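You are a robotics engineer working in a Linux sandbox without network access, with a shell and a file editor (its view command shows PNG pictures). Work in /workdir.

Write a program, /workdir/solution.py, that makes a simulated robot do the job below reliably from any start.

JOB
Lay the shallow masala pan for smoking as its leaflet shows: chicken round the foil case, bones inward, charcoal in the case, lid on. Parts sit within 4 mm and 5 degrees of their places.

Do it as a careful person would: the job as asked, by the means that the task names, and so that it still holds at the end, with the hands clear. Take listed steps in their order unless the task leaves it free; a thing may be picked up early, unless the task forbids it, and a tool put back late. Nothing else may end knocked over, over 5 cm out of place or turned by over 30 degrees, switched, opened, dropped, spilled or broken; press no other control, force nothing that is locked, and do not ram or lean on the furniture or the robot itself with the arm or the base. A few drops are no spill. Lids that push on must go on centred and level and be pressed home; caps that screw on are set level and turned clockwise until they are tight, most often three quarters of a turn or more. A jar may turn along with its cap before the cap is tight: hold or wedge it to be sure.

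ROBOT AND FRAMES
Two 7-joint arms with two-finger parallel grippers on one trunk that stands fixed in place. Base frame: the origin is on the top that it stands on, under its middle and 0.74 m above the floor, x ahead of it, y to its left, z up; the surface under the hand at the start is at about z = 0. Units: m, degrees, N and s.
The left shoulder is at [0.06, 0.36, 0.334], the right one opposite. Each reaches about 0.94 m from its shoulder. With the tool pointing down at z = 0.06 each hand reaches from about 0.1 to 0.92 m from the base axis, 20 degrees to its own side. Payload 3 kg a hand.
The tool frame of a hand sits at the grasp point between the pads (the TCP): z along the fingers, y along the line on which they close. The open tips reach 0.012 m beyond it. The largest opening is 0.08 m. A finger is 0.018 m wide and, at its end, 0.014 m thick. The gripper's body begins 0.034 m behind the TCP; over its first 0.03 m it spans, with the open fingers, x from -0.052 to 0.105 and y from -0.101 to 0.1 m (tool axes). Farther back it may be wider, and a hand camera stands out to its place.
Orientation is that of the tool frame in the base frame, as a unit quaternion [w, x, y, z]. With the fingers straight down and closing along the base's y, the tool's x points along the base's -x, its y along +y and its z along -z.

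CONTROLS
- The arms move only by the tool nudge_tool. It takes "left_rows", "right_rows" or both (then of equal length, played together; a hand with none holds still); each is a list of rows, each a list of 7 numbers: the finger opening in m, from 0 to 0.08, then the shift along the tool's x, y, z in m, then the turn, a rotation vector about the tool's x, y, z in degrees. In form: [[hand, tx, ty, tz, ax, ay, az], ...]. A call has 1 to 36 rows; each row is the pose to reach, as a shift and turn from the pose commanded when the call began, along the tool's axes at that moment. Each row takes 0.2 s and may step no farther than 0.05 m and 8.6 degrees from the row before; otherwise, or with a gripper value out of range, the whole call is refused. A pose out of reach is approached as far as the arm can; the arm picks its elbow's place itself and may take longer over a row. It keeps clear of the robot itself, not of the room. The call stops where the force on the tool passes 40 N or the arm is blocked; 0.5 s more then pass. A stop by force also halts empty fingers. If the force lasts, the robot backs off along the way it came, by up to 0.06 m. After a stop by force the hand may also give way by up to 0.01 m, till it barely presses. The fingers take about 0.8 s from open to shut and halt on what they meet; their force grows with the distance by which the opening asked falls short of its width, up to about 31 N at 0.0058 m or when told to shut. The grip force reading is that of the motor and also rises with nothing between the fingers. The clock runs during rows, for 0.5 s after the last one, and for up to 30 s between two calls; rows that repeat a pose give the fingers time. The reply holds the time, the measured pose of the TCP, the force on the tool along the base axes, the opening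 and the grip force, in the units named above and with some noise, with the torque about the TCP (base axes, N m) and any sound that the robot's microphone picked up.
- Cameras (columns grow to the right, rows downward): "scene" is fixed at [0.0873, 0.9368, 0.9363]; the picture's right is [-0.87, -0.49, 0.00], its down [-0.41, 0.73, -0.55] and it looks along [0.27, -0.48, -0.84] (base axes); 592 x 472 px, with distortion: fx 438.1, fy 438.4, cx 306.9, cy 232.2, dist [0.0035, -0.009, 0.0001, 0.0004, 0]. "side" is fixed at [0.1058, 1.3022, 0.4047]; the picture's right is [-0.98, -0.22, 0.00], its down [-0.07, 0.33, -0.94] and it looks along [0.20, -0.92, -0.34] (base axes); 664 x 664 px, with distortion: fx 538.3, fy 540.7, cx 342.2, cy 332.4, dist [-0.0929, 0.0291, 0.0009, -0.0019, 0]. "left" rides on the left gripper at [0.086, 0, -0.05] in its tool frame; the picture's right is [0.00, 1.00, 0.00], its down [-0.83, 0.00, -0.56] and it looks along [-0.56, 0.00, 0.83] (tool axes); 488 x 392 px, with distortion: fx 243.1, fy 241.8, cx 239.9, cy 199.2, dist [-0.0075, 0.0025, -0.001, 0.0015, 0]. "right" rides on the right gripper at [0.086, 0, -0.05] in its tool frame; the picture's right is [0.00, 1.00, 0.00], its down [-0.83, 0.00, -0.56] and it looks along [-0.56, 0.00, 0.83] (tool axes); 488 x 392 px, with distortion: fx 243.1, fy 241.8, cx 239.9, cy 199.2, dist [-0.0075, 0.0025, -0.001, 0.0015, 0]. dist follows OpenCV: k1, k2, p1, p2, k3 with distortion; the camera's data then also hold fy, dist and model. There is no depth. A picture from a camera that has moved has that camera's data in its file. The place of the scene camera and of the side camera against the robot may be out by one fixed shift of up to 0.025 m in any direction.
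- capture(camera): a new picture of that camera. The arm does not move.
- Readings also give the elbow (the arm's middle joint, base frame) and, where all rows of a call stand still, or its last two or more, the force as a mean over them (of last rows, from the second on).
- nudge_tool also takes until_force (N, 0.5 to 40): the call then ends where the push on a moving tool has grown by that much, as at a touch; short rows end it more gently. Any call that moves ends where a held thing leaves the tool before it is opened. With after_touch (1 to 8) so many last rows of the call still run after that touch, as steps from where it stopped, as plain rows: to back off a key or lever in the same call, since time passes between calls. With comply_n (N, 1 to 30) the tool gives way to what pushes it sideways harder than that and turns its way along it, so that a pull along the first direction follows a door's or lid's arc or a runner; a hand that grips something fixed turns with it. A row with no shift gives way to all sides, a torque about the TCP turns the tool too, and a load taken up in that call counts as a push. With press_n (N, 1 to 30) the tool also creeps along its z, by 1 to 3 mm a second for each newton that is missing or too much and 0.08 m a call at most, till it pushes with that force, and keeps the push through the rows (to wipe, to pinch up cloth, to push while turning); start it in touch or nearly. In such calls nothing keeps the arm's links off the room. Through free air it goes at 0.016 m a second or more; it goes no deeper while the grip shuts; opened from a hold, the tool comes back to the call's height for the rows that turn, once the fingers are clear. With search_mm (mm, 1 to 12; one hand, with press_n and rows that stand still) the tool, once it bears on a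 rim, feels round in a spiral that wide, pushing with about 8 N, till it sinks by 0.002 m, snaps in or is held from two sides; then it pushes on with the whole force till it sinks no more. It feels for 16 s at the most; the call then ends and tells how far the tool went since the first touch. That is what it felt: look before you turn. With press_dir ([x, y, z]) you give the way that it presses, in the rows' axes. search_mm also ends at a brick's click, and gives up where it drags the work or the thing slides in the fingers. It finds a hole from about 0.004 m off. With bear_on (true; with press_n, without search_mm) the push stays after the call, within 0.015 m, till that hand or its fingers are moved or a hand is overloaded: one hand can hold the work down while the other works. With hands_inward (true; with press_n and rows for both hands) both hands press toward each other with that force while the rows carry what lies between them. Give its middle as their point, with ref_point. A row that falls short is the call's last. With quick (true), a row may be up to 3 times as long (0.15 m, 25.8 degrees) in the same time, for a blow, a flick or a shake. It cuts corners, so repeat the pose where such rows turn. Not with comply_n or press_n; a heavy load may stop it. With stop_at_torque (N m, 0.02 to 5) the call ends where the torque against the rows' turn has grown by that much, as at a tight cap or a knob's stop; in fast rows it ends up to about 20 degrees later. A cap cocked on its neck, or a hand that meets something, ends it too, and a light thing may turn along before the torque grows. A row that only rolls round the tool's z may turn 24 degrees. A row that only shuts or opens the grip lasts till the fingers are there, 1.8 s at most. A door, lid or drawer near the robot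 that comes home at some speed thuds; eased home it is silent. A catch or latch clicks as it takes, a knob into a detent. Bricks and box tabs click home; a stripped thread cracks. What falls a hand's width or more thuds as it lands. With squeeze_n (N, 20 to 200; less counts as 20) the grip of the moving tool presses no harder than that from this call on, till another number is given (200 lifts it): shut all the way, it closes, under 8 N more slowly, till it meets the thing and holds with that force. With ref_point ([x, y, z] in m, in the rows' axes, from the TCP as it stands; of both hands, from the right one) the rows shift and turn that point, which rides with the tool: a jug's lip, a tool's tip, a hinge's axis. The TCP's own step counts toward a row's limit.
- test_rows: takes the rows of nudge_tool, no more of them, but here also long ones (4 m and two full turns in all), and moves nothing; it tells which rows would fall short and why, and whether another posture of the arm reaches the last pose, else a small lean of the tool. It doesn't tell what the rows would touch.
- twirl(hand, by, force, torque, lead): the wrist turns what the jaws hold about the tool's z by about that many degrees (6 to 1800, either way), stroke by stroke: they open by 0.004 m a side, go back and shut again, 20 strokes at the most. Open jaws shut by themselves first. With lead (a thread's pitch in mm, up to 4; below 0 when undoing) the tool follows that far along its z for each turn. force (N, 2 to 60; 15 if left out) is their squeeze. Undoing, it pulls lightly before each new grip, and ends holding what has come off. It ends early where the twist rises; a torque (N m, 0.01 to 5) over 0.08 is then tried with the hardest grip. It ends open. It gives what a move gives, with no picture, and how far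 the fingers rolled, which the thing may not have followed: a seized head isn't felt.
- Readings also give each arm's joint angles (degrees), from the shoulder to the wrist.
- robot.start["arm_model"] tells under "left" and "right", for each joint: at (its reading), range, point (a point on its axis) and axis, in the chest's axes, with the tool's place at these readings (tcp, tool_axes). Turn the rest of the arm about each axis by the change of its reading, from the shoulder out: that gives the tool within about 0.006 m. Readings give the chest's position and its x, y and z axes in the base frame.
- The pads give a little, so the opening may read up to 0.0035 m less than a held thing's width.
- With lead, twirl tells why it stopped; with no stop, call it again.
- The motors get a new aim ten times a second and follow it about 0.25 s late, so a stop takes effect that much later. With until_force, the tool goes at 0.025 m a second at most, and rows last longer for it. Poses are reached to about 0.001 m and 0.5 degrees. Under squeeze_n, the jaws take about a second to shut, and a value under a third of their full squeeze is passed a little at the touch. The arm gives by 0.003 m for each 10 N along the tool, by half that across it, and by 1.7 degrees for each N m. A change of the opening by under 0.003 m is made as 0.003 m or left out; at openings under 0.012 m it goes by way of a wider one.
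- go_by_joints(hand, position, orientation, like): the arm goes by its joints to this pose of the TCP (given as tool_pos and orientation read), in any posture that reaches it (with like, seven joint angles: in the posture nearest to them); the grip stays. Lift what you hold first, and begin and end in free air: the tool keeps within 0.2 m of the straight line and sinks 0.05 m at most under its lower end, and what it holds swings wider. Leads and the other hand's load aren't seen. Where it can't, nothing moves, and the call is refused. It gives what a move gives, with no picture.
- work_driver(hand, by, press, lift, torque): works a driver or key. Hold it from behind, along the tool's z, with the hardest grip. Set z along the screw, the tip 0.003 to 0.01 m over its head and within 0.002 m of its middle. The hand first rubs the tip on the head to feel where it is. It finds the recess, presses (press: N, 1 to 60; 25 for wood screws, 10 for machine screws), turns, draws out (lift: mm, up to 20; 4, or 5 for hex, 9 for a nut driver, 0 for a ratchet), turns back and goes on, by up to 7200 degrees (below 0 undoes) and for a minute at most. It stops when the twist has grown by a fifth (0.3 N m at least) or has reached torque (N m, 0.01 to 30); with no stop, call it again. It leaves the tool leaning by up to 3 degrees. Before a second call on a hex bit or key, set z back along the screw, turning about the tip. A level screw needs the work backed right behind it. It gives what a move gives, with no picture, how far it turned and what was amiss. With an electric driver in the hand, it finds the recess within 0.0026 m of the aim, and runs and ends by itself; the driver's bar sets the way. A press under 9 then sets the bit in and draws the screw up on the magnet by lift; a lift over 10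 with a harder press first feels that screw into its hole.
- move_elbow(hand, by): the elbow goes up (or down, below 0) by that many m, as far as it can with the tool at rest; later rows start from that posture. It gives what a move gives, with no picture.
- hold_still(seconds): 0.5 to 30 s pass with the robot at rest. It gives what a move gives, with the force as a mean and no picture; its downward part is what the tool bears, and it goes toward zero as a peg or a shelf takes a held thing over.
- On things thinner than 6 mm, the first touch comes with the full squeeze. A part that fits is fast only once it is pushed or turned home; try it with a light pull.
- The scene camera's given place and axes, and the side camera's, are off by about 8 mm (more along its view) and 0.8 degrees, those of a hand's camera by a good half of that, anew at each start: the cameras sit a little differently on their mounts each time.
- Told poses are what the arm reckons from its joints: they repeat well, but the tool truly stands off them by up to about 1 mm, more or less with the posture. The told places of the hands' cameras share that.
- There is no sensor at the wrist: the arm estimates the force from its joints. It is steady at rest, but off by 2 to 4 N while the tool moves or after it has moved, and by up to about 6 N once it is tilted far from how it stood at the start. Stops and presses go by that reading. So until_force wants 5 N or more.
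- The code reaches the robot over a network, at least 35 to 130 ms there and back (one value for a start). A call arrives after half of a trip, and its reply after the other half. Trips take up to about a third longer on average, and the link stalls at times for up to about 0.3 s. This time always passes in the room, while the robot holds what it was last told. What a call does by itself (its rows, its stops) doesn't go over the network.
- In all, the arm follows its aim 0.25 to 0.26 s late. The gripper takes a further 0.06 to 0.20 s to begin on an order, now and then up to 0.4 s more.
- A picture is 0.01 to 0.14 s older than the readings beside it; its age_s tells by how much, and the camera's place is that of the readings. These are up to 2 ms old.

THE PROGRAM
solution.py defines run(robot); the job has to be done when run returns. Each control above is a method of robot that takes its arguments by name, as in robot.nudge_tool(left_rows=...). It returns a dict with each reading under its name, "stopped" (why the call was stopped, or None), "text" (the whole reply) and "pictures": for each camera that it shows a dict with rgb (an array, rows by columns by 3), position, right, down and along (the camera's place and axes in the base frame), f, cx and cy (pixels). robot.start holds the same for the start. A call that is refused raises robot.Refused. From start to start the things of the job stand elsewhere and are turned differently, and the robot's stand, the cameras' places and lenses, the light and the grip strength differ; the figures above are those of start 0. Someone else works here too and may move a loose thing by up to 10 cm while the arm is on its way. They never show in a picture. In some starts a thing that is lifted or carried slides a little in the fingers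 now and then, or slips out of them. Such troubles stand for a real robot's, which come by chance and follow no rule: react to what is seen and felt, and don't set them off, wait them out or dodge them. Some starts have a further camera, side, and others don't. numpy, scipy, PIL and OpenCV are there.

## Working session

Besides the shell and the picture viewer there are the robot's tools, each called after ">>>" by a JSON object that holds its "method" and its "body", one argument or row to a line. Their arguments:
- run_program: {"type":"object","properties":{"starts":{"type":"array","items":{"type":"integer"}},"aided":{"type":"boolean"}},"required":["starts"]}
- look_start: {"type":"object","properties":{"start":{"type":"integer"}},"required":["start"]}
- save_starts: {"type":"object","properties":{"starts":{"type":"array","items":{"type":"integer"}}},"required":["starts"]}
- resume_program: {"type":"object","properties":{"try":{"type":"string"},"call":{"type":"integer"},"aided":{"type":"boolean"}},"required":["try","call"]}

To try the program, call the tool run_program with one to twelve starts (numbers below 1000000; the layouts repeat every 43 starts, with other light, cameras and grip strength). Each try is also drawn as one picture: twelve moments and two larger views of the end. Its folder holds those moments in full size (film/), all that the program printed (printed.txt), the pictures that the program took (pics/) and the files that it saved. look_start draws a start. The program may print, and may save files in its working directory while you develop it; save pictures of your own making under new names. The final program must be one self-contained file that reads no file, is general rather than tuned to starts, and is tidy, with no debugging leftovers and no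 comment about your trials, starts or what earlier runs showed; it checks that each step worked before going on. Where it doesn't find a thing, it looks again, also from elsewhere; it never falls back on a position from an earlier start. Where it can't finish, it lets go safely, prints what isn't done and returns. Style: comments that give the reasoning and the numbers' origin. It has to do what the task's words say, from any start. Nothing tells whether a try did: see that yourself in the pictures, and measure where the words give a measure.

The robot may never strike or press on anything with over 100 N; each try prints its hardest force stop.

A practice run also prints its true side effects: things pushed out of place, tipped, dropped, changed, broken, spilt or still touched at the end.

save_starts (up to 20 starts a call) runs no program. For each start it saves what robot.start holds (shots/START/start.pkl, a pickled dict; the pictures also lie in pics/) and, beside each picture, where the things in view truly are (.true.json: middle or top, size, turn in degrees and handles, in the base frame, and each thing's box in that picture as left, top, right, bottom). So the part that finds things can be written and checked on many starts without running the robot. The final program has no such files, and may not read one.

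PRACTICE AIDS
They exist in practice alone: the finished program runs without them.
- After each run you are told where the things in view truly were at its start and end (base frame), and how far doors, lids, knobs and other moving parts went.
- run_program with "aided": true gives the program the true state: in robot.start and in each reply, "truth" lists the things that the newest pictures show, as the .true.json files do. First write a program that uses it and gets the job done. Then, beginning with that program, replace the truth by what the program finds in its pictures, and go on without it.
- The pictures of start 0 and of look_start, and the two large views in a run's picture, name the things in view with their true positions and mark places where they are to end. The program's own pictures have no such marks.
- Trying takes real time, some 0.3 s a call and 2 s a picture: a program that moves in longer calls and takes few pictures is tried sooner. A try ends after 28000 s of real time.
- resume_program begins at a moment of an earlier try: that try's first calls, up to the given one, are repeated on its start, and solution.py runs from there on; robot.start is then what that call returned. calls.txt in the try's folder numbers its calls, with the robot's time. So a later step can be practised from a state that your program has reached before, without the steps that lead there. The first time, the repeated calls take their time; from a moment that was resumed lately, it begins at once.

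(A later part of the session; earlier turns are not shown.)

```bash
cd /workdir && cat src/42_cook.py src/dev_run.py
```

```text
# ---------------------------------------------------------------- the job

PARKED = Pose([0.20, -0.70, 0.42], pointing_down(90))       # the right hand, out of the left arm's way
HOVER, LOW = 0.10, 0.04     # heights over a grip: clear of all loose things, and for a last look
TOUCH = 7                   # N; the force reading itself wanders by 4
SQUEEZE = 20                # N, the gentlest grip there is


class Cook:
    """Lays the pan with the left hand, which reaches all the things."""

    def __init__(self, robot):
        self.room = Room(robot)
        self.arm = self.room.arms["left"]
        self.scene = Scene(robot, self.arm)
        self.held = None        # the thing in the hand
        self.hold = None        # and its pose in the tool frame
        self.laid = []          # things and their places in the pan
        self.blocked = []       # tool poses on the way to which the hand was held up

    # -- choosing grips and ways

    def opening(self, thing, grip, pose):
        """7 mm to spare at each side, or between laid pieces as much of that as there is room for."""
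        for play in (0.014, 0.011):
            if self.hand_gap(thing, pose @ grip.pose, grip.width + play) > 0.004:
                return min(grip.width + play, 0.08)
        return grip.width + thing.play

    def strokes(self, tool):
        """Ways down to a tool pose. By the pan's wall they start farther in, where the arm has more room."""
        inward = (self.scene.pan.pose.p - tool.p) * [1, 1, 0]
        if 0.05 < np.linalg.norm(inward) < RIM_RADIUS:
            inward /= np.linalg.norm(inward)
            return [[tool.shifted(shift * inward + [0, 0, HOVER]), tool.shifted(0.002 * inward + [0, 0, LOW]), tool]
                    for shift in (0.005, 0.05)]
        return [[tool.shifted([0, 0, HOVER]), tool.shifted([0, 0, LOW]), tool]]

    def stroke(self, tool):
        strokes = self.strokes(tool)
        return len(strokes) > 1 and easiest(strokes, self.arm.effort)[0] or strokes[0]

    def gap(self, thing, centres, radii):
        """The least gap to the other things of balls that come straight down to these centres."""
        points = np.vstack([other.points for other in self.scene.others(thing)])
        points = points[cdist(points[:, :2], centres[:1, :2])[:, 0] < 0.3]
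        above = np.maximum(centres[:, 2:] - points[:, 2], 0)
        return (np.hypot(cdist(centres[:, :2], points[:, :2]), above) - radii[:, None]).min(initial=1.0)

    def hand_gap(self, thing, tool, opening):
        """The fingers count as 3 mm thinner: unlike the rest of the hand, they may brush what they pass."""
        balls = hand_balls(opening)
        return self.gap(thing, tool(balls[:, :3]), balls[:, 3] - 0.003 * (balls[:, 2] > -0.03))

    def cost(self, thing, grip, pose):
        """How awkward it is to come down to a grip on a thing in this pose; infinite if it can't be done."""
        tool = pose @ grip.pose
        gap = self.hand_gap(thing, tool, grip.width + thing.play)
        if gap < 0:
            return np.inf
        tried = sum(distance < 0.01 and angle < 5 for distance, angle in map(tool.gap, self.blocked))
        return (4e6 * max(0, 0.006 - gap) ** 2 + 200 * tried
                + min(self.arm.effort(stroke, NO_LOAD) for stroke in self.strokes(tool)))

    # -- taking and setting down

    def go(self, *poses, **how):
        if not self.arm.move(*poses, **how):
            self.blocked.append(poses[-1])
            raise Setback("the hand was held up")

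    def lower(self, tool):
        """Feel the way down to a pose; returns how far above it the tool has ended.

        The arm may lag by 2 mm to a side; a short last move in the same direction cuts that to 0.5.
        """
        self.arm.move(tool.shifted([0, 0, 0.008]), step=0.005, until_force=TOUCH + 2)
        if self.arm.pose.p[2] < tool.p[2] + 0.01:
            self.arm.move(tool, step=0.003, until_force=TOUCH)
        return self.arm.pose.p[2] - tool.p[2]

    def approach(self, thing, grip, onward=()):
        """Come down toward a grip, looking twice on the way; returns the stroke as the thing then lies."""
        arm, scene = self.arm, self.scene
        stroke = self.stroke(thing.pose @ grip.pose)
        hover, low, _ = [thing.pose.inv() @ pose for pose in stroke]
        arm.set_grip(self.opening(thing, grip, thing.pose))
        arm.travel([*stroke, *onward])
        pictures = [scene.picture()]
        scene.see(thing, pictures, 0.008, 10)
        self.go(thing.pose @ low)
        scene.see(thing, pictures + [scene.picture()], 0.004, 6)
        return thing.pose @ hover, thing.pose @ low, thing.pose @ grip.pose

    def take(self, thing, grip, stroke):
        """Go on down, grip the thing and lift it."""
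        arm, (hover, low, tool) = self.arm, stroke
        self.go(low)
        if self.lower(tool) > 0.0025:
            self.blocked.append(tool)
            raise Setback("the hand was held up")
        arm.set_grip(0, squeeze_n=200 if thing is self.scene.lid else SQUEEZE)
        if abs(arm.width - grip.width) > 0.006:
            raise Setback("the fingers closed to %.3f m, not %.3f" % (arm.width, grip.width))
        # The fingers centre it between them; any miss along the pads stays.
        self.held, self.hold = thing, (grip.pose @ Pose(tool.inv()(arm.pose.p) * [1, 0, 1])).inv()
        points = thinned(self.hold(thing.shape.points), 0.4 * thing.shape.size)
        arm.load, arm.held_width = np.c_[points, np.full(len(points), 0.003)], arm.width
        self.go(low, hover)

    def way_down(self, place):
        """Bring the held thing over its place, as the pan now stands; returns the stroke and the picture."""
        pan = self.scene.pan
        for _ in range(3):
            stroke, before = self.stroke(pan.pose @ place @ self.hold.inv()), pan.pose
            self.arm.travel(stroke)
            picture = self.scene.picture()
            if self.scene.check(pan, picture):
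                return [pan.pose @ before.inv() @ pose for pose in stroke], picture
        raise Setback("the pan doesn't show where it should")

    def way_to_seat(self, place):
        """As way_down, for the lid. Its skirt has 1.5 mm of play, so it is seen in one picture with the rim."""
        arm, lid, pan = self.arm, self.scene.lid, self.scene.pan
        for _ in range(3):
            _, picture = self.way_down(place)
            expected = arm.pose @ self.hold
            self.scene.see_held_lid(picture, expected)
            self.hold = arm.pose.inv() @ lid.pose
            distance, angle = lid.pose.gap(expected)
            if distance < 0.005 and angle < 3:
                rim = RIM.fit([picture], pan.pose, sliding(0.0015))[1]
                # Let go just above its seat, it drops in; a skirt that rubs under the stiff arm jerks the pan.
                return self.stroke((rim @ place @ self.hold.inv()).shifted([0, 0, 0.002]))
        raise Setback("it keeps sliding in the fingers")

    def set_down(self, stroke):
        """Lower the held thing along a stroke, let go, and see where it has come to lie."""
        arm, scene, thing, (hover, low, tool) = self.arm, self.scene, self.held, stroke
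        in_pan = scene.pan.holds(tool.p)
        self.go(low, step=0.02)
        if self.lower(tool) > 0.005:
            raise Setback("something is in the way")
        thing.pose, self.held, arm.load = tool @ self.hold, None, NO_LOAD
        arm.set_grip(arm.width + (thing.play if in_pan else 0.012))
        if thing is scene.charcoal and in_pan:
            self.right_charcoal(tool)
            self.go(low, hover, step=0.01)
            pictures = scene.look_into_pan(0.2)     # the case hides its foot from the side
        else:
            self.go(low, step=0.01)
            pictures = [scene.picture()]
            self.go(hover)
            pictures.insert(0, scene.picture())
        scene.see(thing, pictures, 0.005, 8)

    def right_charcoal(self, tool):
        """Let go, it tends to tip; a finger rocks it back past plumb and eases it onto its level foot."""
        centred = tool.shifted([0, 0, 0.0005])
        self.go(centred.shifted(-0.006 * self.scene.charcoal.pose.R @ Charcoal.TIPS), centred, step=0.001)

    def let_go(self):
        """Lower what is held till it is borne, open the fingers and rise clear of the things."""
        arm = self.arm
        if len(arm.load):
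            lowest = arm.pose(arm.load[:, :3])[:, 2].min()
            arm.load = NO_LOAD
            arm.move(arm.pose.shifted([0, 0, -lowest]), step=0.004, until_force=TOUCH)
        if self.held:
            self.held.pose, self.held = arm.pose @ self.hold, None      # where to look for it first
        if arm.opening == 0:
            arm.set_grip(arm.width + 0.009)
        if arm.pose.p[2] < 0.13:
            arm.move(arm.pose.at_height(0.13), step=0.015)

    # -- laying

    def by_way_of_tray(self, thing, grips, rest, place):
        """Move a thing to a free spot on the tray where it rests so and can be taken on toward its place."""
        tray = self.scene.tray
        self.scene.check(tray, self.scene.look_at(tray.pose.p, FAR))
        priced = [(self.cost(thing, grip, thing.pose), grip) for grip in grips]
        grips = [grip for price, grip in sorted(priced, key=lambda pair: max(pair[0], 60)) if np.isfinite(price)]
        spots = [flat(x, y, TRAY_FLOOR, yaw) @ rest for yaw in (0, 45, -45, 90, -90, 135, -135, 180)
                 for y in (0.06, 0, -0.06) for x in (0, 0.09, -0.09)]
        points = thinned(thing.shape.points, 0.008)

        def cost(choice):
            grip, pose = choice[0], tray.pose @ choice[1]
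            if self.gap(thing, pose(points), np.full(len(points), 0.004)) < 0.004:
                return np.inf
            price = self.cost(thing, grip, pose)
            return price + self.choose(thing, place, pose)[1] if np.isfinite(price) else price
        choice, _ = easiest([(grip, spot) for grip in grips[:3] for spot in spots], cost, 150)
        if choice is None:
            raise Setback("there is no way to take hold of it")
        self.take(thing, choice[0], self.approach(thing, choice[0]))
        stroke = self.stroke(tray.pose @ choice[1] @ self.hold.inv())
        self.arm.travel(stroke)
        self.set_down(stroke)

    def arrival(self, thing, grip, place):
        """How a thing held so is best set in its place (a round one may be turned), and the cost."""
        places = [place @ flat(0, 0, 0, yaw) for yaw in range(0, 360, 360 if thing.turn else 45)]
        return easiest(places, lambda place: self.cost(thing, grip, self.scene.pan.pose @ place), 20)

    def choose(self, thing, place, pose=None):
        """The best grip for a thing's next move (into its place, or onto its foot first), and the cost."""
        there = copy(thing)
        there.pose = pose or thing.pose

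        def cost(grip):
            price = self.cost(thing, grip, there.pose)
            return price + self.arrival(thing, grip, place)[1] if there.upright and np.isfinite(price) else price
        # Each degree that a piece lies askew in the pan takes 1 mm of the hand's room, unless the hand stays straight.
        twists = (0, 2, -2, 4, -4, 7, -7) if thing.turn and self.scene.pan.holds(there.pose.p) else (0,)
        return easiest([Grip(Pose(grip.pose.p, rot_z(twist) @ grip.pose.R), grip.width) for twist in twists
                        for grip in (there.grips() if there.upright else [there.turning_up()[0]])], cost, 60)

    def advance(self, thing, place, share):
        """One move toward a thing's place: straight there, or to the tray to get a better hold of it."""
        grip, _ = self.choose(thing, place)
        if grip is None or (self.cost(thing, grip, thing.pose) > 150 and not self.scene.pan.holds(thing.pose.p)):
            rest = Pose([0, 0, thing.pose.p[2] - thing.points[:, 2].min()], rot_z(-thing.pose.yaw) @ thing.pose.R)
            self.by_way_of_tray(thing, thing.plain_grips(), rest, place)
        elif not thing.upright:
            self.by_way_of_tray(thing, [grip], thing.turning_up()[1], place)
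        else:
            stroke = self.approach(thing, grip)
            if self.sits(thing, place, share):      # it only looked amiss from farther off
                return self.go(stroke[0])
            self.take(thing, grip, stroke)
            self.set_down(self.way_down(self.arrival(thing, grip, place)[0])[0])

    def move_lid(self, place):
        """Carry the lid level, in straight lines that keep it off the arm's column, and set it down."""
        arm, lid, pan = self.arm, self.scene.lid, self.scene.pan

        def carry(choice):
            grip, place = choice
            start, end = lid.pose @ grip.pose, pan.pose @ place @ grip.pose
            via = start.toward(end, 2)[0].at_height(max(start.p[2], end.p[2]) + HOVER)
            out = (via.p - arm.shoulder) * [1, 1, 0]
            via = via.shifted(out * max(0, 0.33 / np.linalg.norm(out) - 1))
            return [start.shifted([0, 0, HOVER]), via, end.shifted([0, 0, HOVER]), end]

        def cost(choice):
            price = self.cost(lid, choice[0], lid.pose)
            return price + arm.effort([lid.pose.shifted([0, 0, HOVER]) @ choice[0].pose, lid.pose @ choice[0].pose,
                                       *carry(choice)]) if np.isfinite(price) else price
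        # The hand turns about as the arm swings round its column.
        goal = pan.pose @ place
        swing = heading(goal.p - arm.shoulder) - heading(lid.pose.p - arm.shoulder)
        choice, _ = easiest([(grip, place @ flat(0, 0, 0, lid.pose.yaw + share * swing - goal.yaw))
                             for share in (1, 0.5, 0) for grip in lid.grips()], cost, 90)
        if choice is None:
            raise Setback("there is no way to carry it")
        way = carry(choice)
        self.take(lid, choice[0], self.approach(lid, choice[0], way))
        if place is LID_SEAT:
            arm.move(*way[1:-1], step=0.02)     # if it falls short, way_to_seat goes on by joints
            self.set_down(self.way_to_seat(choice[1]))
        else:
            self.go(*way[1:-1], step=0.02)
            self.set_down(self.stroke(way[-1]))

    def sits(self, thing, place, share):
        """Whether a thing was last seen within this share of the 4 mm and 5 degrees allowed."""
        distance, angle = thing.pose.gap(self.scene.pan.pose @ place)
        return distance < 0.004 * share and (angle < 5 * share or not thing.turn)

    def lay(self, thing, place):
        """Move a thing till it is seen in its place, with room left for the error of the seeing."""
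        for attempt in range(10):
            share = 0.65 if attempt < 3 else 0.85
            try:
                self.move_lid(place) if thing is self.scene.lid else self.advance(thing, place, share)
            except Setback as trouble:
                print("%s: %s" % (thing.name, trouble))
                self.let_go()
                self.scene.find(thing)
            if self.sits(thing, place, share):
                return
        raise Failed("the %s is not in its place" % thing.name)

    def inspect(self):
        """See from above that what has been laid still sits, and put right what doesn't."""
        scene = self.scene
        pictures = scene.look_into_pan(0.24)
        if not scene.check(scene.pan, pictures[0]):
            pictures = scene.look_into_pan(0.24)
        amiss = []
        for thing, place in self.laid:
            last = thing.pose
            try:
                scene.see(thing, pictures, 0.005, 7)
            except Setback:
                scene.find(thing)
            # These pictures are good to 2 mm and 4 degrees; unless they show a change, the close look stands.
            distance, angle = last.gap(thing.pose)
            if distance < 0.002 and angle < 4:
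                thing.pose = last
            elif not self.sits(thing, place, 0.75):
                amiss.append((thing, place))
        for thing, place in amiss:
            self.lay(thing, place)

    def cover(self):
        """Put the lid on. If the chicken has shifted meanwhile, lift it off again and put that right."""
        scene, aside = self.scene, self.scene.lid.pose
        for _ in range(3):
            self.inspect()
            before = scene.arrangement()
            self.lay(scene.lid, LID_SEAT)
            if np.median(np.linalg.norm(scene.arrangement() - before, axis=1)) < 0.0015:
                return
            self.lay(scene.lid, scene.pan.pose.inv() @ aside)
        raise Failed("the chicken keeps shifting under the lid")

    def work(self):
        scene = self.scene
        self.room.arms["right"].travel([PARKED])
        self.arm.set_grip(0.08)
        scene.survey()
        for kind, place in STEPS:
            waiting = [thing for thing in scene.things if type(thing) is kind and thing not in dict(self.laid)]
            thing = min(waiting, key=lambda thing: self.choose(thing, place)[1])
            if thing is scene.charcoal:
                self.inspect()
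            self.lay(thing, place)
            self.laid.append((thing, place))
        self.cover()


def run(robot):
    cook = Cook(robot)
    try:
        cook.work()
    except Failed as trouble:
        print("Not done:", trouble)
        cook.let_go()


# ================================================================ development harness (not in the final file)
import pickle, time, traceback, sys
np.set_printoptions(suppress=True, linewidth=220)
LOG = []; STATE = dict(calls=0, truth=[], clock=0, tag='')
def DEV(*a): print("%d %.0fs" % (STATE['calls'], STATE['clock']), *a, file=open("dev.txt", "a"))
class Proxy:
    def __init__(s, robot): s.r = robot; s.start = robot.start; s.Refused = robot.Refused
    def __getattr__(s, name):
        f = getattr(s.r, name)
        def call(**k):
            STATE['calls'] += 1
            try: r = f(**k)
            except s.Refused as e: DEV('   REFUSED', name, str(e)[:200]); raise
            STATE['clock'] = r.get('clock', STATE['clock'])
            if name == 'capture':
                STATE['truth'] = r.get('truth', []); who = [fr.name for fr in traceback.extract_stack() if fr.name in TAGS]
                d = {k_: v for k_, v in dict(COOK[0].arm.reply, **r).items() if k_ != 'pictures'}
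                d['pictures'] = {c: dict(p, rgb=cv2.imencode('.png', np.asarray(p['rgb'], np.uint8))[1] if False else None) for c, p in r['pictures'].items()}
                d['mount'] = (COOK[0].scene.mount.p, COOK[0].scene.mount.R); d['call'] = STATE['calls']
                LOG.append(('/'.join(who), d)); DEV('   picture', len(LOG), '/'.join(who))
            elif name == 'test_rows':
                if 'every row' not in r['text']: DEV('   test', r['text'][:260])
            else:
                side = k.get('hand') or ('left' if 'left_rows' in k else 'right')
                DEV('     ', name[:5], r[side + '_tool_pos'], np.round(r[side + '_joint angles']).astype(int).tolist(), r[side + '_ft_force'], r[side + '_grip_width'], 'STOPPED ' + str(r['stopped']) if r['stopped'] else '', {a: b for a, b in k.items() if a in ('until_force',)} or '', r['text'][r['text'].find('sound'):][:80] if 'sound' in r['text'] else '')
            return r
        return call
TAGS = ('survey', 'find', 'confirm', 'approach', 'take', 'set_down', 'inspect', 'overviews', 'look_into_pan', 'check'); COOK = []
KEY = {'pan': 'masala', 'foil case': 'case', 'chunk': 'thigh'}
def against(thing, pose=None):
    pose = pose or thing.pose
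    if pose is None: return 'none'
    T = [t for t in STATE['truth'] if KEY.get(thing.name, thing.name) in t['name']]
    o = '%s yaw %.1f tilt %.0f' % (pose.p.round(4), pose.yaw, np.degrees(np.arccos(min(1, pose.R[2, 2]))))
    if not T: return o
    t = min(T, key=lambda t: apart(t['centre'], pose.p)); e = (pose.p - t['centre']) * 1000
    return o + ' ERR %.1f %.1f yaw %.1f (true z %.4f tilt %s)' % (e[0], e[1], (pose.yaw - t['yaw'] + 180) % 360 - 180 if thing.turn or thing.name == 'pan' else 0, t['centre'][2], t['tilt'])
def wrap(cls, name, before=None, after=None):
    f = getattr(cls, name)
    def g(self, *a, **k):
        if before: before(self, *a)
        try: r = f(self, *a, **k)
        except Failed as e: DEV('  !!', name, e, 'match %.2f' % STATE.get('match', 0)); raise
        if after: after(self, r, *a)
        return r
    g.__name__ = name; setattr(cls, name, g)
def _fit(s, r, *a): STATE['match'] = r[0]; STATE['fits'] = (STATE.get('fits', []) + [round(r[0], 2)])[-2:]; STATE['fit'] = r[1]
wrap(Shape, 'fit', after=_fit)
wrap(Scene, 'see', after=lambda s, r, t, *a: DEV('  see', t.name, STATE['fits'][-1:], against(t)))
wrap(Scene, 'confirm', after=lambda s, r, t, p, *a: DEV('  confirm', t.name, r, STATE['fits'], against(t) if r else against(t, p)))
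wrap(Scene, 'check', after=lambda s, r, t, *a: DEV('  check', t.name, r, '%.2f' % STATE['match'], ((STATE['fit'].p - t.pose.p) * 1000).round(1), against(t)))
wrap(Scene, 'find', before=lambda s, t, *a: DEV(' FIND', t.name))
wrap(Scene, 'spot', after=lambda s, r, ts, *a: [DEV('  spot', t.name, against(t)) for t in ts])
wrap(Scene, 'survey', after=lambda s, r: DEV('SURVEYED mount', (s.mount.p * 1000).round(1), Rotation.from_matrix(s.mount.R).as_rotvec(degrees=True).round(2), 'pan', against(s.pan), 'leaflets', [l.p.round(2) for l in s.arm.room.leaflets]))
def _grip(t, g): w = t.pose @ g.pose; return 'yaw %.0f lean %.0f width %.3f' % (w.yaw, np.degrees(np.arcsin(w.R[2, 0])), g.width)
wrap(Cook, 'take'); wrap(Cook, 'approach', before=lambda s, t, g, *a: DEV(' TAKE', t.name, t.pose.p.round(3), _grip(t, g), 'cost %.0f' % s.cost(t, g, t.pose)))
def _off(s, r, stroke):
    t, (base, place) = STATE['thing'], STATE['goal']
    e = (base.pose @ place).inv() @ t.pose; o = 'seen %s %s' % ((e.p * 1000).round(1), Rotation.from_matrix(e.R).as_rotvec(degrees=True).round(1))
    T = [u for u in STATE['truth'] if KEY.get(t.name, t.name) in u['name']]; P = [u for u in STATE['truth'] if 'masala' in u['name']]
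    if T and P and base is s.scene.pan:
        u = min(T, key=lambda u: apart(u['centre'], t.pose.p)); G = flat(*P[0]['centre'][:2], 0, (P[0]['yaw'] + 90) % 180 - 90) @ place
        o += ' TRUE %s yaw %.0f tilt %s' % ((G.inv()(u['centre']) * 1000).round(1), (u['yaw'] - G.yaw + 180) % 360 - 180 if t.turn else 0, u['tilt'])
    DEV(' LAID' if base is s.scene.pan else ' STAGED', t.name, o)
def _wd(s, p): STATE['goal'] = (s.scene.pan, p); DEV(' SET', s.held.name, p.p.round(3), round(p.yaw))
wrap(Cook, 'way_down', before=_wd)
def _sd(s, st):
    STATE['thing'] = s.held
    if not s.scene.pan.holds(st[-1].p): STATE['goal'] = (s.scene.tray, s.scene.tray.pose.inv() @ st[-1] @ s.hold)
wrap(Cook, 'set_down', before=_sd, after=_off)
wrap(Scene, 'see_held_lid', after=lambda s, r, p, e: DEV('  held lid', STATE['fits'], ((s.lid.pose.p - e.p) * 1000).round(1), round(s.lid.pose.gap(e)[1], 1)))
def _arr(s, r):
    DEV('  arrangement', (np.linalg.norm(r - STATE['arr'], axis=1) * 1000).round(1) if 'arr' in STATE else ''); STATE['arr'] = r
wrap(Scene, 'arrangement', after=_arr)
wrap(Cook, 'lay', before=lambda s, t, p: DEV('LAY', t.name))
wrap(Cook, 'inspect', before=lambda s: DEV('INSPECT'))
wrap(Cook, 'advance'); wrap(Cook, 'move_lid')
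_init = Cook.__init__
def _init2(s, robot): _init(s, robot); COOK.append(s)
Cook.__init__ = _init2
_run = run
def run(robot):
    t0 = time.time()
    try: _run(Proxy(robot))
    finally: pickle.dump(LOG, open('log.pkl', 'wb')); DEV('END real %.0f cpu %.0f' % (time.time() - t0, time.process_time()))
```

```bash
cd /workdir && cat src/30_picture.py src/31_shapes.py src/32_spotting.py | cut -c1-170; cat x7.py; cat k15.py; cat sm.sh dl.sh build.sh; cat ed.py
```

```text
# ---------------------------------------------------------------- pictures

def sample(image, pixels):
    """The image at pixels (n, m, 2), interpolated; zero outside."""
    return cv2.remap(image, pixels.astype(np.float32), None, cv2.INTER_LINEAR)


def hand_in_view(tool, width):
    """Corners of the gripper's body and of its fingers' tips and roots, with a millimetre to spare."""
    body = [(x, y, z) for x in (0, 0.033) for y in (-0.06, 0.06) for z in (-0.034, -0.05)]
    fingers = [[(x, side * (width / 2 + y), z) for x in (-0.0095, 0.0095) for y, z in profile]
               for side in (-1, 1)
               for profile in ([(0.0, 0.0105), (0.0135, 0.0105), (0.018, -0.01), (0.0, -0.01)],
                               [(0.007, -0.008), (0.018, -0.008), (0.032, -0.05), (0.015, -0.05)])]
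    return [tool(corners) for corners in [body, *fingers]]


class Picture:
    """A picture with its camera. mount is the camera's true pose in its told one."""

    def __init__(self, data, mount=Pose(), hand=()):
        self.rgb = np.asarray(data["rgb"], np.float32)
        self.told = Pose(data["position"], np.array([data["right"], data["down"], data["along"]]).T)
        self.pose = self.told @ mount
        self.K = np.array([[data["f"], 0, data["cx"]], [0, data.get("fy", data["f"]), data["cy"]], [0, 0, 1]])
        self.dist = np.array(data.get("dist", [0.0] * 5), float)
        self.hand = self.mask(hand)
        self.clear = np.pad(1 - self.hand[3:-3, 3:-3], 3)

    def mask(self, parts):
        """1 where any of these convex parts shows."""
        mask = np.zeros(self.rgb.shape[:2], np.float32)
        for part in parts:
            corners = cv2.convexHull(np.clip(self.project(part), -5000, 5000).astype(np.float32))
            cv2.fillConvexPoly(mask, np.round(corners * 16).astype(np.int32), 1, shift=4)
        return mask

    def project(self, points):
        """Pixels (..., 2) of points in the base frame; far outside for those behind or beside it."""
        local = self.pose.inv()(points)
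        x, y = np.moveaxis(local[..., :2] / np.maximum(local[..., 2:], 1e-4), -1, 0)
        k1, k2, p1, p2, k3 = self.dist
        r2 = np.minimum(x * x + y * y, 2.0)
        gain = 1 + r2 * (k1 + r2 * (k2 + r2 * k3))
        x, y = (x * gain + 2 * p1 * x * y + p2 * (r2 + 2 * x * x),
                y * gain + 2 * p2 * x * y + p1 * (r2 + 2 * y * y))
        return np.stack([x * self.K[0, 0] + self.K[0, 2], y * self.K[1, 1] + self.K[1, 2]], -1)

    def rays(self, pixels):
        """Unit directions (n, 3) of pixels, in the camera's own axes."""
        plane = cv2.undistortPoints(np.asarray(pixels, float).reshape(-1, 1, 2), self.K, self.dist)[:, 0]
        rays = np.c_[plane, np.ones(len(plane))]
        return rays / np.linalg.norm(rays, axis=1, keepdims=True)

    def at(self, image, points):
        """An image of this picture's size at points (n, 3) of the base frame."""
        return sample(image, self.project(points)[:, None])[:, 0]

    def sees(self, points):
        """Which points lie in the picture and not behind the hand."""
        return self.at(self.clear, points) > 0.99

    @cached_property
    def edges(self):
        """Each edge's direction as (cos 2a, sin 2a), scaled by how it stands out nearby.

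        So a faint edge in the hand's shadow counts about as much as a bright one. Red against
        blue is a fourth channel: it marks the marinade's border, and no shadow changes it.
        """
        logs = np.log(cv2.GaussianBlur(self.rgb, (0, 0), 0.8) + 12)
        gy, gx = np.gradient(np.dstack([logs, 1.5 * (logs[..., 0] - logs[..., 2])]), axis=(0, 1))
        strength = np.sqrt((gx * gx + gy * gy).sum(2))
        scale = strength * (cv2.GaussianBlur(strength, (0, 0), 3) + np.median(strength)) + 1e-9
        return np.dstack([(gx * gx - gy * gy).sum(2), 2 * (gx * gy).sum(2)]) * (self.clear / scale)[..., None]


def on_level(camera, rays, z):
    rays = rays @ camera.R.T
    return camera.p + rays * (z - camera.p[2]) / np.minimum(rays[:, 2:], -1e-3)


class Shape:
    """A thing's looks in its own frame: convex parts, and closed lines that show as edges."""

    def __init__(self, parts=(), lines=()):
        self.parts, self.lines = list(parts), list(lines)
        self.size = np.abs(np.vstack(self.parts + self.lines)[:, :2]).max()

    @cached_property
    def points(self):
        """Points all over it, some 4 mm apart."""
        cloud = [(part[:, None] + part) / 2 for part in self.parts]
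        cloud += [np.linspace(line, np.roll(line, -1, 0), 60) for line in self.lines]
        return thinned(np.vstack([points.reshape(-1, 3) for points in cloud]), 0.004)

    def outline(self, picture, pose):
        """Points on the outline in this picture, and the edge's direction at each as in Picture.edges."""
        hulls = [part[cv2.convexHull(picture.project(pose(part)).astype(np.float32), returnPoints=False)[:, 0]]
                 for part in self.parts]
        points, angles = [], []
        for loop in hulls + self.lines:
            sides = np.diff(picture.project(pose(np.vstack([loop, loop[:1]]))), axis=0)
            run = np.r_[0, np.cumsum(np.minimum(np.hypot(*sides.T), 300))]
            at = np.interp(np.linspace(0, run[-1], int(min(run[-1] / 1.5, 150)), endpoint=False), run, range(len(run)))
            i = at.astype(int)
            points.append(loop[i] + (np.roll(loop, -1, 0) - loop)[i] * (at - i)[:, None])
            angles.append(2 * np.arctan2(sides[i, 0], -sides[i, 1]))
        points, angles = np.vstack(points), np.concatenate(angles)
        shown = picture.sees(pose(points))
        if len(self.parts) > 1:
            inner = cv2.erode(picture.mask([pose(part) for part in self.parts]), np.ones((3, 3)))
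            shown &= picture.at(inner, pose(points)) < 0.5
        return points[shown], np.c_[np.cos(angles), np.sin(angles)][shown]

    def match(self, pictures, pose, steps=np.zeros((1, 6)), blur=0.0):
        """How well the outline lies on edges, for the pose nudged by each step.

        About 1 where the thing is, about 0 elsewhere. blur (m) widens the edges.
        """
        turns = (Rotation.from_rotvec(steps[:, 3:]).as_matrix() @ pose.R).transpose(0, 2, 1)
        total, count = np.zeros(len(steps)), 0
        for picture in pictures:
            points, directions = self.outline(picture, pose)
            sigma = blur * picture.K[0, 0] / np.linalg.norm(pose.p - picture.pose.p)
            edges = cv2.GaussianBlur(picture.edges, (0, 0), sigma) if sigma > 0.7 else picture.edges
            for some in np.array_split(np.arange(len(steps)), len(steps) // 2000 + 1) if len(points) else ():
                placed = points @ turns[some] + (pose.p + steps[some, :3])[:, None]
                total[some] += (sample(edges, picture.project(placed)) * directions).sum((1, 2))
            count += len(points)
        return total / max(count, 30)

    def fit(self, pictures, pose, ways, rounds=4):
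        """The best match, and its pose, within some steps (k, 6) each way of the given pose."""
        travels = np.linalg.norm(ways[:, :3], axis=1) + 0.7 * self.size * np.linalg.norm(ways[:, 3:], axis=1)
        most, least = (8, 3) if len(ways) < 4 else (4, 2)
        counts = np.clip(travels / 0.0015, least, most).astype(int)
        ways, blur = ways / counts[:, None], 0.35 * (travels / counts).max()
        for _ in range(rounds):
            steps = np.stack(np.meshgrid(*[np.arange(-n, n + 1) for n in counts]), -1).reshape(-1, len(ways)) @ ways
            matches = self.match(pictures, pose, steps, blur)
            pose = pose.nudged(steps[np.argmax(matches)])
            ways, blur, counts = ways / 2.5, blur / 2.5, [least] * len(ways)
        return float(matches.max()), pose


def sliding(shift, degrees=0.0, lift=0.0):
    """The ways in which a thing on a level surface may be off."""
    ways = np.diag([shift, shift, lift, 0, 0, np.radians(degrees)])
    return ways[ways.any(1)]


# ---------------------------------------------------------------- the things' shapes

def lofted(sections):
    """Convex parts between elliptic sections along x: (x, middle y, middle z, half y, half z) in mm."""
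    ring = circle(1, 0, 16)[:, [2, 0, 1]]
    rings = [([x, y, z] + ring * [0, ry, rz]) / 1000 for x, y, z, ry, rz in sections]
    return [np.vstack(pair) for pair in zip(rings, rings[1:])]


def tube(radius, path):
    ball = radius * np.vstack([circle(np.cos(a), np.sin(a), 12) for a in np.radians([-70, -35, 0, 35, 70])])
    return [np.vstack([ball + a, ball + b]) for a, b in zip(path, path[1:])]


# Measured from the things' silhouettes, in mm about the middle of each.
# A drumstick lies along x with its bone toward -x.
DRUMSTICK = Shape(lofted([
    (-38.3, 0.6, -7.5, 3.5, 3.4), (-36.5, 0.6, -7.3, 6.6, 6.0), (-32, 0.7, -7, 8.9, 7.4), (-26, 0.6, -7, 6.7, 6.0),
    (-21, -0.2, -6.1, 4.8, 4.6), (-12, -1.2, -4, 9.1, 8.4), (0, 0.2, -3.1, 14.4, 11.6), (10, -0.2, -0.8, 15.2, 16.2),
    (18, 0.1, -0.3, 17.7, 15.4), (26, -0.1, -1.8, 15.3, 13.3), (32, -0.5, -1.3, 11.6, 10.2),
    (36, -0.8, -0.7, 7.1, 5.0), (38.7, -0.5, -1.1, 1.7, 0.8)]))
CHUNK = Shape([np.array([
    (24.1, -2.5, -10.4), (-22.8, 9.9, 9.5), (-18.3, -18.6, 5.2), (-9.8, 17.1, -13.7), (1.2, 5.8, 16.7),
    (-24, -4.1, -11.8), (11, -17.8, 1.1), (18.4, 15.3, 4.5), (2, -7.9, -15.5), (-20.1, -13.5, 11.8),
    (-12.8, 19.5, 0.9), (-20.9, 16.9, -9.8), (18.8, 16.6, -14), (16.2, -12.5, -16.1), (-23.9, -10.1, 2.5),
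    (-15.5, -13.5, -15.6), (-24.6, 11.4, -11), (-17, -10, 13.7), (3.2, -17.7, -12.2), (-5.1, 14.6, 12),
    (18.8, -9.6, 9.5), (20.9, 10.5, 0.8)]) / 1000])
# The charcoal as it is to stand, its long side upright.
CHARCOAL = Shape([np.array([
    (12.8, 11.8, 16.5), (-13.7, 8.8, -16.9), (-14, -7.6, 17), (13.2, -2.1, -15.6), (13.1, -10.4, 16.4),
    (-12.3, -11.1, 0.9), (-3.2, 11.9, 16.1), (13, 10.5, -1.7), (8.1, -8.5, -4), (-13.2, 6.2, 4.8),
    (-0.8, -9.6, -16.2), (12.5, 7.4, -16.9), (-3, 4.4, 17.7), (12.6, -6.7, 0.4), (8.7, 12.4, -0.8),
    (12.9, 11.1, -13.1), (-13.3, 11.7, -7.9), (1.9, -11.5, 16.2)]) / 1000])
# The round things count from the middle of their foot.
CASE = Shape(lines=[circle(0.032, 0.028, 60), circle(0.0205, 0.003, 60)])
KNOB = Shape(lines=[circle(0.0185, 0.056, 30)])
LID = Shape(lines=[circle(0.125, 0.009, 120), circle(0.112, 0.013, 120), *KNOB.lines])
RIM_RADIUS, RIM_HEIGHT = 0.120, 0.0732      # the inner edge of the pan's bright rim
RIM = Shape(lines=[circle(RIM_RADIUS, RIM_HEIGHT, 150)])
HANDLES = Shape([part * [side, 1, 1] for side in (-1, 1) for part in tube(0.0055, [
    (0.126, 0.0352, 0.057), (0.149, 0.0322, 0.057), (0.158, 0.027, 0.057), (0.1615, 0.016, 0.057),
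    (0.1615, -0.016, 0.057), (0.158, -0.027, 0.057), (0.149, -0.0322, 0.057), (0.126, -0.0352, 0.057)])])
TRAY = Shape(lines=[np.vstack([np.roll(circle(radius, 0.004, 24), -6 * i, 0)[:7] + (0.143 * x, 0.1005 * y, 0)
                               for i, (x, y) in enumerate([(1, 1), (-1, 1), (-1, -1), (1, -1)])])
                    for radius in (0.012, 0.0068)])     # outside and inside its low wall
LEAFLET = Shape(lines=[np.array([(0, -0.21, 0.002), (0, 0.21, 0.002), (0.153, 0.21, 0.265), (0.153, -0.21, 0.265)])])


# ---------------------------------------------------------------- the pan's rim as a gauge

def rim_rays(picture, middle, reach):
    """Rays to where the pan's dark inside meets its bright rim, sought so far (m) about a guess."""
    offsets = np.arange(-reach, reach, 0.0002)
    points = np.r_[middle[:2], RIM_HEIGHT] + circle(1, 0, 120)[:, None] * (RIM_RADIUS + offsets)[:, None]
    pixels = picture.project(points)
    # Masala and marinade have next to no blue; steel has.
    blue = ndimage.gaussian_filter1d(sample(np.ascontiguousarray(picture.rgb[..., 2]), pixels), 2, axis=1)
    rise = np.gradient(blue, axis=1) / (np.minimum.accumulate(blue, axis=1) + 25)
    # The first steep rise outward: the rim's outer edge may rise again to a bright top.
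    steep = (rise > 0.5 * rise.max(1, keepdims=True)) & (rise >= np.roll(rise, -1, 1)) & (rise >= np.roll(rise, 1, 1))
    found = pixels[np.arange(len(pixels)), steep.argmax(1)]
    good = sample(picture.clear, pixels).all(1) & (blue.max(1) > 1.8 * blue.min(1) + 8)
    return picture.rays(found[good]) if good.any() else np.zeros((0, 3))


def rim_misfit(camera, rays, middle):
    """How far the rays pass the rim, in pixels or thereabouts."""
    points = on_level(camera, rays, RIM_HEIGHT)
    return (np.hypot(*(points[:, :2] - middle).T) - RIM_RADIUS) * 240 / np.linalg.norm(points - camera.p, axis=1)


def calibrate(pictures, middle):
    """The camera's mount and the pan's middle, from pictures of the rim taken from several sides."""
    unknowns = np.r_[np.zeros(6), middle[:2]]
    for reach in (0.02, 0.006, 0.003):
        for picture in pictures:
            picture.pose = picture.told @ Pose().nudged(unknowns[:6])
        rays = [rim_rays(picture, unknowns[6:], reach) for picture in pictures]

        def misfit(x):
            mount = Pose().nudged(x[:6])
            # The mount is said to be off by some 4 mm and 0.4 degrees.
            return np.concatenate([rim_misfit(p.told @ mount, r, x[6:]) for p, r in zip(pictures, rays)]
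                                  + [x[:6] / [0.003, 0.003, 0.006, 0.005, 0.005, 0.005]])
        result = least_squares(misfit, unknowns, loss="soft_l1", f_scale=0.3, x_scale=0.001)
        unknowns = result.x
    if np.median(np.abs(result.fun)) > 0.5:
        raise Setback("the pictures of the pan don't agree")
    return Pose().nudged(unknowns[:6]), unknowns[6:]


# ---------------------------------------------------------------- spotting things in a picture

def patch(picture, middle, reach, spacing):
    """Points (n, m, 3) round a middle, and which of them show and are within reach on the top."""
    x, y = np.meshgrid(*[np.arange(-reach, reach, spacing)] * 2)
    grid = middle + np.dstack([x, y, 0 * x])
    shown = sample(picture.clear, picture.project(grid)) > 0
    return grid, shown & (np.hypot(x, y) < reach) & (grid[..., 0] > 0.03) & (grid[..., 0] < WALL_X)


def peaks(values, least, apart):
    """Where a map has its separate maxima above a least value, the highest first."""
    rows, columns = np.nonzero((values == ndimage.maximum_filter(values, 2 * apart + 1)) & (values > least))
    kept = []
    for spot in sorted(zip(rows, columns), key=lambda spot: -values[spot]):
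        if all(np.hypot(*np.subtract(spot, other)) > apart for other in kept):
            kept.append(spot)
    return kept


def best_first(fits):
    return sorted(fits, key=lambda fit: -fit[0])


def sweep(shape, picture, middle, reach, rests, turn=0, spacing=0.004):
    """Matches and poses, the best first, of a shape anywhere within reach of a middle.

    rests are the ways in which it may lie there; turn is the step between the headings
    to try, or 0 for a round thing.
    """
    poses = [flat(*middle, yaw) @ rest for rest in rests for yaw in range(0, 360, turn or 360)]
    grid, inside = patch(picture, middle, reach, spacing)
    steps = np.pad(grid[inside] - middle, ((0, 0), (0, 3)))
    matches = np.zeros((*inside.shape, len(poses)), np.float32)
    for i, pose in enumerate(poses):
        matches[inside, i] = shape.match([picture], pose, steps, 0.35 * spacing)
    # The coarse grid can't tell a thing from its likeness turned about, so several ways are refined.
    matches = ndimage.maximum_filter(matches, (3, 3, 1))
    return best_first(
        best_first(shape.fit([picture], poses[i].shifted(grid[spot] - middle), sliding(2 * spacing, 0.7 * turn), 3)
                   for i in np.argsort(-matches[spot])[:4])[0]
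        for spot in peaks(ndimage.gaussian_filter(matches.max(2), 0.7), 0.1, 5)[:20])


def dark_spots(picture, middle, reach):
    """The contrasts and places of black things about 0.03 across."""
    grid, inside = patch(picture, middle, reach, 0.002)
    brightness = ndimage.uniform_filter(sample(picture.rgb.max(2), picture.project(grid)), 5) + 5
    # Two thirds of the surroundings must be brighter: that rules out the corners of larger dark things.
    around = [np.roll(brightness, step[:2].round().astype(int), (0, 1)) for step in circle(15, 0, 12)]
    contrast = np.sort(around, axis=0)[4] / brightness * ndimage.binary_erosion(inside, iterations=5)
    return [(contrast[spot], Pose(grid[spot])) for spot in peaks(contrast, 1.6, 12)]


def leaflets(pictures):
    """The poses of the leaflets along the wall: the middle of each one's lower edge."""
    ways = np.array([[0.03, 0, 0, 0, 0, 0], [0, 0.03, 0, 0, 0, 0], [0, 0, 0, 0, 0, np.radians(5)]])
    found = []
    for match, pose in best_first(LEAFLET.fit(pictures, flat(0.53, y, 0), ways) for y in np.arange(-0.7, 1.0, 0.05)):
        if match > 1.0 and all(abs(pose.p[1] - other.p[1]) > 0.42 for other in found):
            found.append(pose)
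    return found

def _work(self):
    scene, arm = self.scene, self.arm
    self.room.arms["right"].travel([PARKED]); arm.set_grip(0.08); scene.survey()
    self.lay(scene.case, STEPS[0][1]); k = scene.charcoal; place = STEPS[-1][1]
    def truth():
        scene.picture(); u = [t for t in STATE['truth'] if 'charcoal' in t['name']]; c = [t for t in STATE['truth'] if 'case' in t['name']]
        if not u: return '?'
        u = u[0]; G = scene.pan.pose
        return '[%.0f %.0f y%.0f t%d]' % (*(G.inv()(u['centre']) * 1000)[:2], (u['yaw'] - G.yaw + 180) % 360 - 180, u['tilt']) + ('c%.0f,%.0f' % tuple((G.inv()(c[0]['centre']) * 1000)[:2]) if c else '')
    g, rest = k.turning_up()
    spot, _ = easiest([flat(x, y, 0, yaw) @ rest for x, y in ((0.52, 0.27), (0.5, 0.22)) for yaw in range(0, 360, 30)], lambda p: self.cost(k, g, p) + self.choose(k, place, p)[1], 100)
    self.take(k, g, self.approach(k, g)); st = self.stroke(spot @ self.hold.inv()); arm.travel(st); self.set_down(st)
    out = open('x.txt', 'a')
    grip = Grip(Pose([0.002, 0, 0.025], pointing_down(180, 14)), 0.023)
    self.take(k, grip, self.approach(k, grip)); hover, low, tool = self.way_down(place.shifted([-0.001, 0, 0]))[0]
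    self.go(low, step=0.02); self.lower(tool); arm.load = NO_LOAD; arm.set_grip(0.031)
    G = scene.pan.pose.R; away = -G @ Charcoal.TIPS; home = arm.pose.at_height(tool.p[2] + 0.0005)
    def state():
        scene.picture(); u = [t for t in STATE['truth'] if 'charcoal' in t['name']][0]; return u['tilt'], np.array(u['centre']) + away * 0.0003 * u['tilt']
    t, c0 = state(); print('first', truth(), file=out); c = c0
    slack = (0.031 - 0.0232) / 2 / 0.66
    variants = [(over, step, d) for step in (1.0, 0.3, 0.1) for over in (0.3, 1.3) for d in ('diag', 'y')]
    for n in range(60):
        over, step, d = variants[n % 12]
        here = home.shifted((c - c0) * [1, 1, 0])
        if t < 4 or away @ (c - c0) > 0.001:
            self.go(here.shifted(-away * (slack + 0.0025 + max(0, away @ (c - c0)) * 2)), step=0.002); self.go(here, step=0.002); t, c = state(); here = home.shifted((c - c0) * [1, 1, 0])
        o = 't%d' % t
        self.go(here.shifted(away * (slack - 0.003)), step=0.002); self.go(here.shifted(away * (slack + over / 1000)), step=0.0007)
        o += ' over%.1f' % (1000 * (away @ (arm.pose.p - here.p) - slack)) + truth().split('c')[0]
        self.go(arm.pose.shifted(-away * 0.0035 if d == 'diag' else -G[:, 1] * 0.0025), step=step / 1000)
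        self.go(here, step=0.001); t, c = state()
        print(step, over, d, o, 'end t%d' % t, truth() if n % 6 == 0 else '', file=out, flush=True)
Cook.work = _work
from dv import *
import collections
def rock(P,pose,shift=0.003,deg=5):
    ax=np.cross([0,0,1],pose.R@Charcoal.TIPS)*np.radians(7)
    ways=np.vstack([sliding(shift,deg),np.r_[0,0,0,ax]])
    m,p=CHARCOAL.fit(P,pose,ways)
    return m,p,np.degrees(np.arcsin(p.R[:,2]@(pose.R@Charcoal.TIPS)))
def rock2(P,pose,shift=0.003,deg=5):
    ax=np.cross([0,0,1],pose.R@Charcoal.TIPS)
    f=[CHARCOAL.fit(P,pose.nudged(np.r_[0,0,0,ax*np.radians(t)]),sliding(shift,deg)) for t in (-2,7)]
    return f[1][0]/f[0][0]
if __name__=='__main__':
  for run in sys.argv[1:]:
    L=rlog(run); R=collections.defaultdict(list)
    for a,b in zip(L[1:],L[2:]):
        k=tr(b,'charcoal'); ka=tr(a,'charcoal')
        if not k or not ka or k['tilt']>10 or k['tilt']!=ka['tilt'] or b['left_grip_width']<0.027 or a['left_grip_width']<0.027: continue
        za,zb=a['left_tool_pos'][2],b['left_tool_pos'][2]
        if max(za,zb)>0.17 or abs(abs(za-zb)-0.06)>0.006 or apart(b['left_tool_pos'],k['centre'])>0.03 or apart(a['left_tool_pos'],k['centre'])>0.03: continue
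        key=('case' if k['centre'][2]>0.025 else 'top',k['tilt'])
        if len(R[key])>=9: continue
        P=[rpic(a),rpic(b)]; pose=flat(*k['centre'],k['yaw']); m,p,t=rock(P,pose)
        R[key].append('%.1f/%.2f'%(t,rock2(P,pose)))
    for k in sorted(R): print(run,k,' '.join(R[k]))
#!/bin/bash
# sm.sh RUN : one line per laid thing, and troubles
for d in runs/$1*; do echo "== $d $(tail -1 $d/dev.txt)"; sed 's/np.float64//g' $d/dev.txt | grep -E "LAID|!!|FIND|passed its limit" | grep -v '!! advance' | awk -v s="$(grep SURVEYED $d/dev.txt | cut -d' ' -f1)" '$1>s || /!!/' | sed -E 's/ [0-9]+s +/ /; s/seen \[ *([^ ]+) +([^ ]+) +[^ ]+ *\] \[ *[^ ]+ +[^ ]+ +([^ ]+) *\]/s(\1 \2 \3)/; s/TRUE \[ *([^ ]+) +([^ ]+) +[^ ]+ *\] yaw ([^ ]+) tilt ([0-9]+)/T(\1 \2 \3 t\4)/; s/LAID //; s/drumstick/dr/; s/nudge.*STOPPED.*/40N/' | cut -c1-90 | paste -sd'|' ; done
#!/bin/bash
# dl.sh RUN : high-level log
grep -hvE '^[0-9]+ [0-9]+s +(nudge|go_by|picture)' runs/$1*/dev.txt | sed 's/np.float64//g' | cut -c1-${2:-190}
#!/bin/bash
# build.sh [final]
cd /workdir; cat src/10_base.py src/20_motion.py src/3*.py src/4*.py > final.py
if [ "$1" = final ]; then cp final.py solution.py; else cat final.py src/dev_run.py $1 > solution.py; fi
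python3 -m py_compile solution.py; python3 -m pyflakes final.py 2>/dev/null; wc -l solution.py
def sub(path, old, new, count=1):
    s = open(path).read()
    assert s.count(old) >= 1, (path, old[:60])
    open(path, 'w').write(s.replace(old, new, count))
def between(path, a, b, new):
    s = open(path).read(); i = s.index(a); j = s.index(b, i)
    open(path, 'w').write(s[:i] + new + s[j:])
B,M,P,S,SP,T,E,C,H=['src/%s.py'%n for n in '10_base 20_motion 30_picture 31_shapes 32_spotting 40_things 41_eyes 42_cook dev_run'.split()]
```

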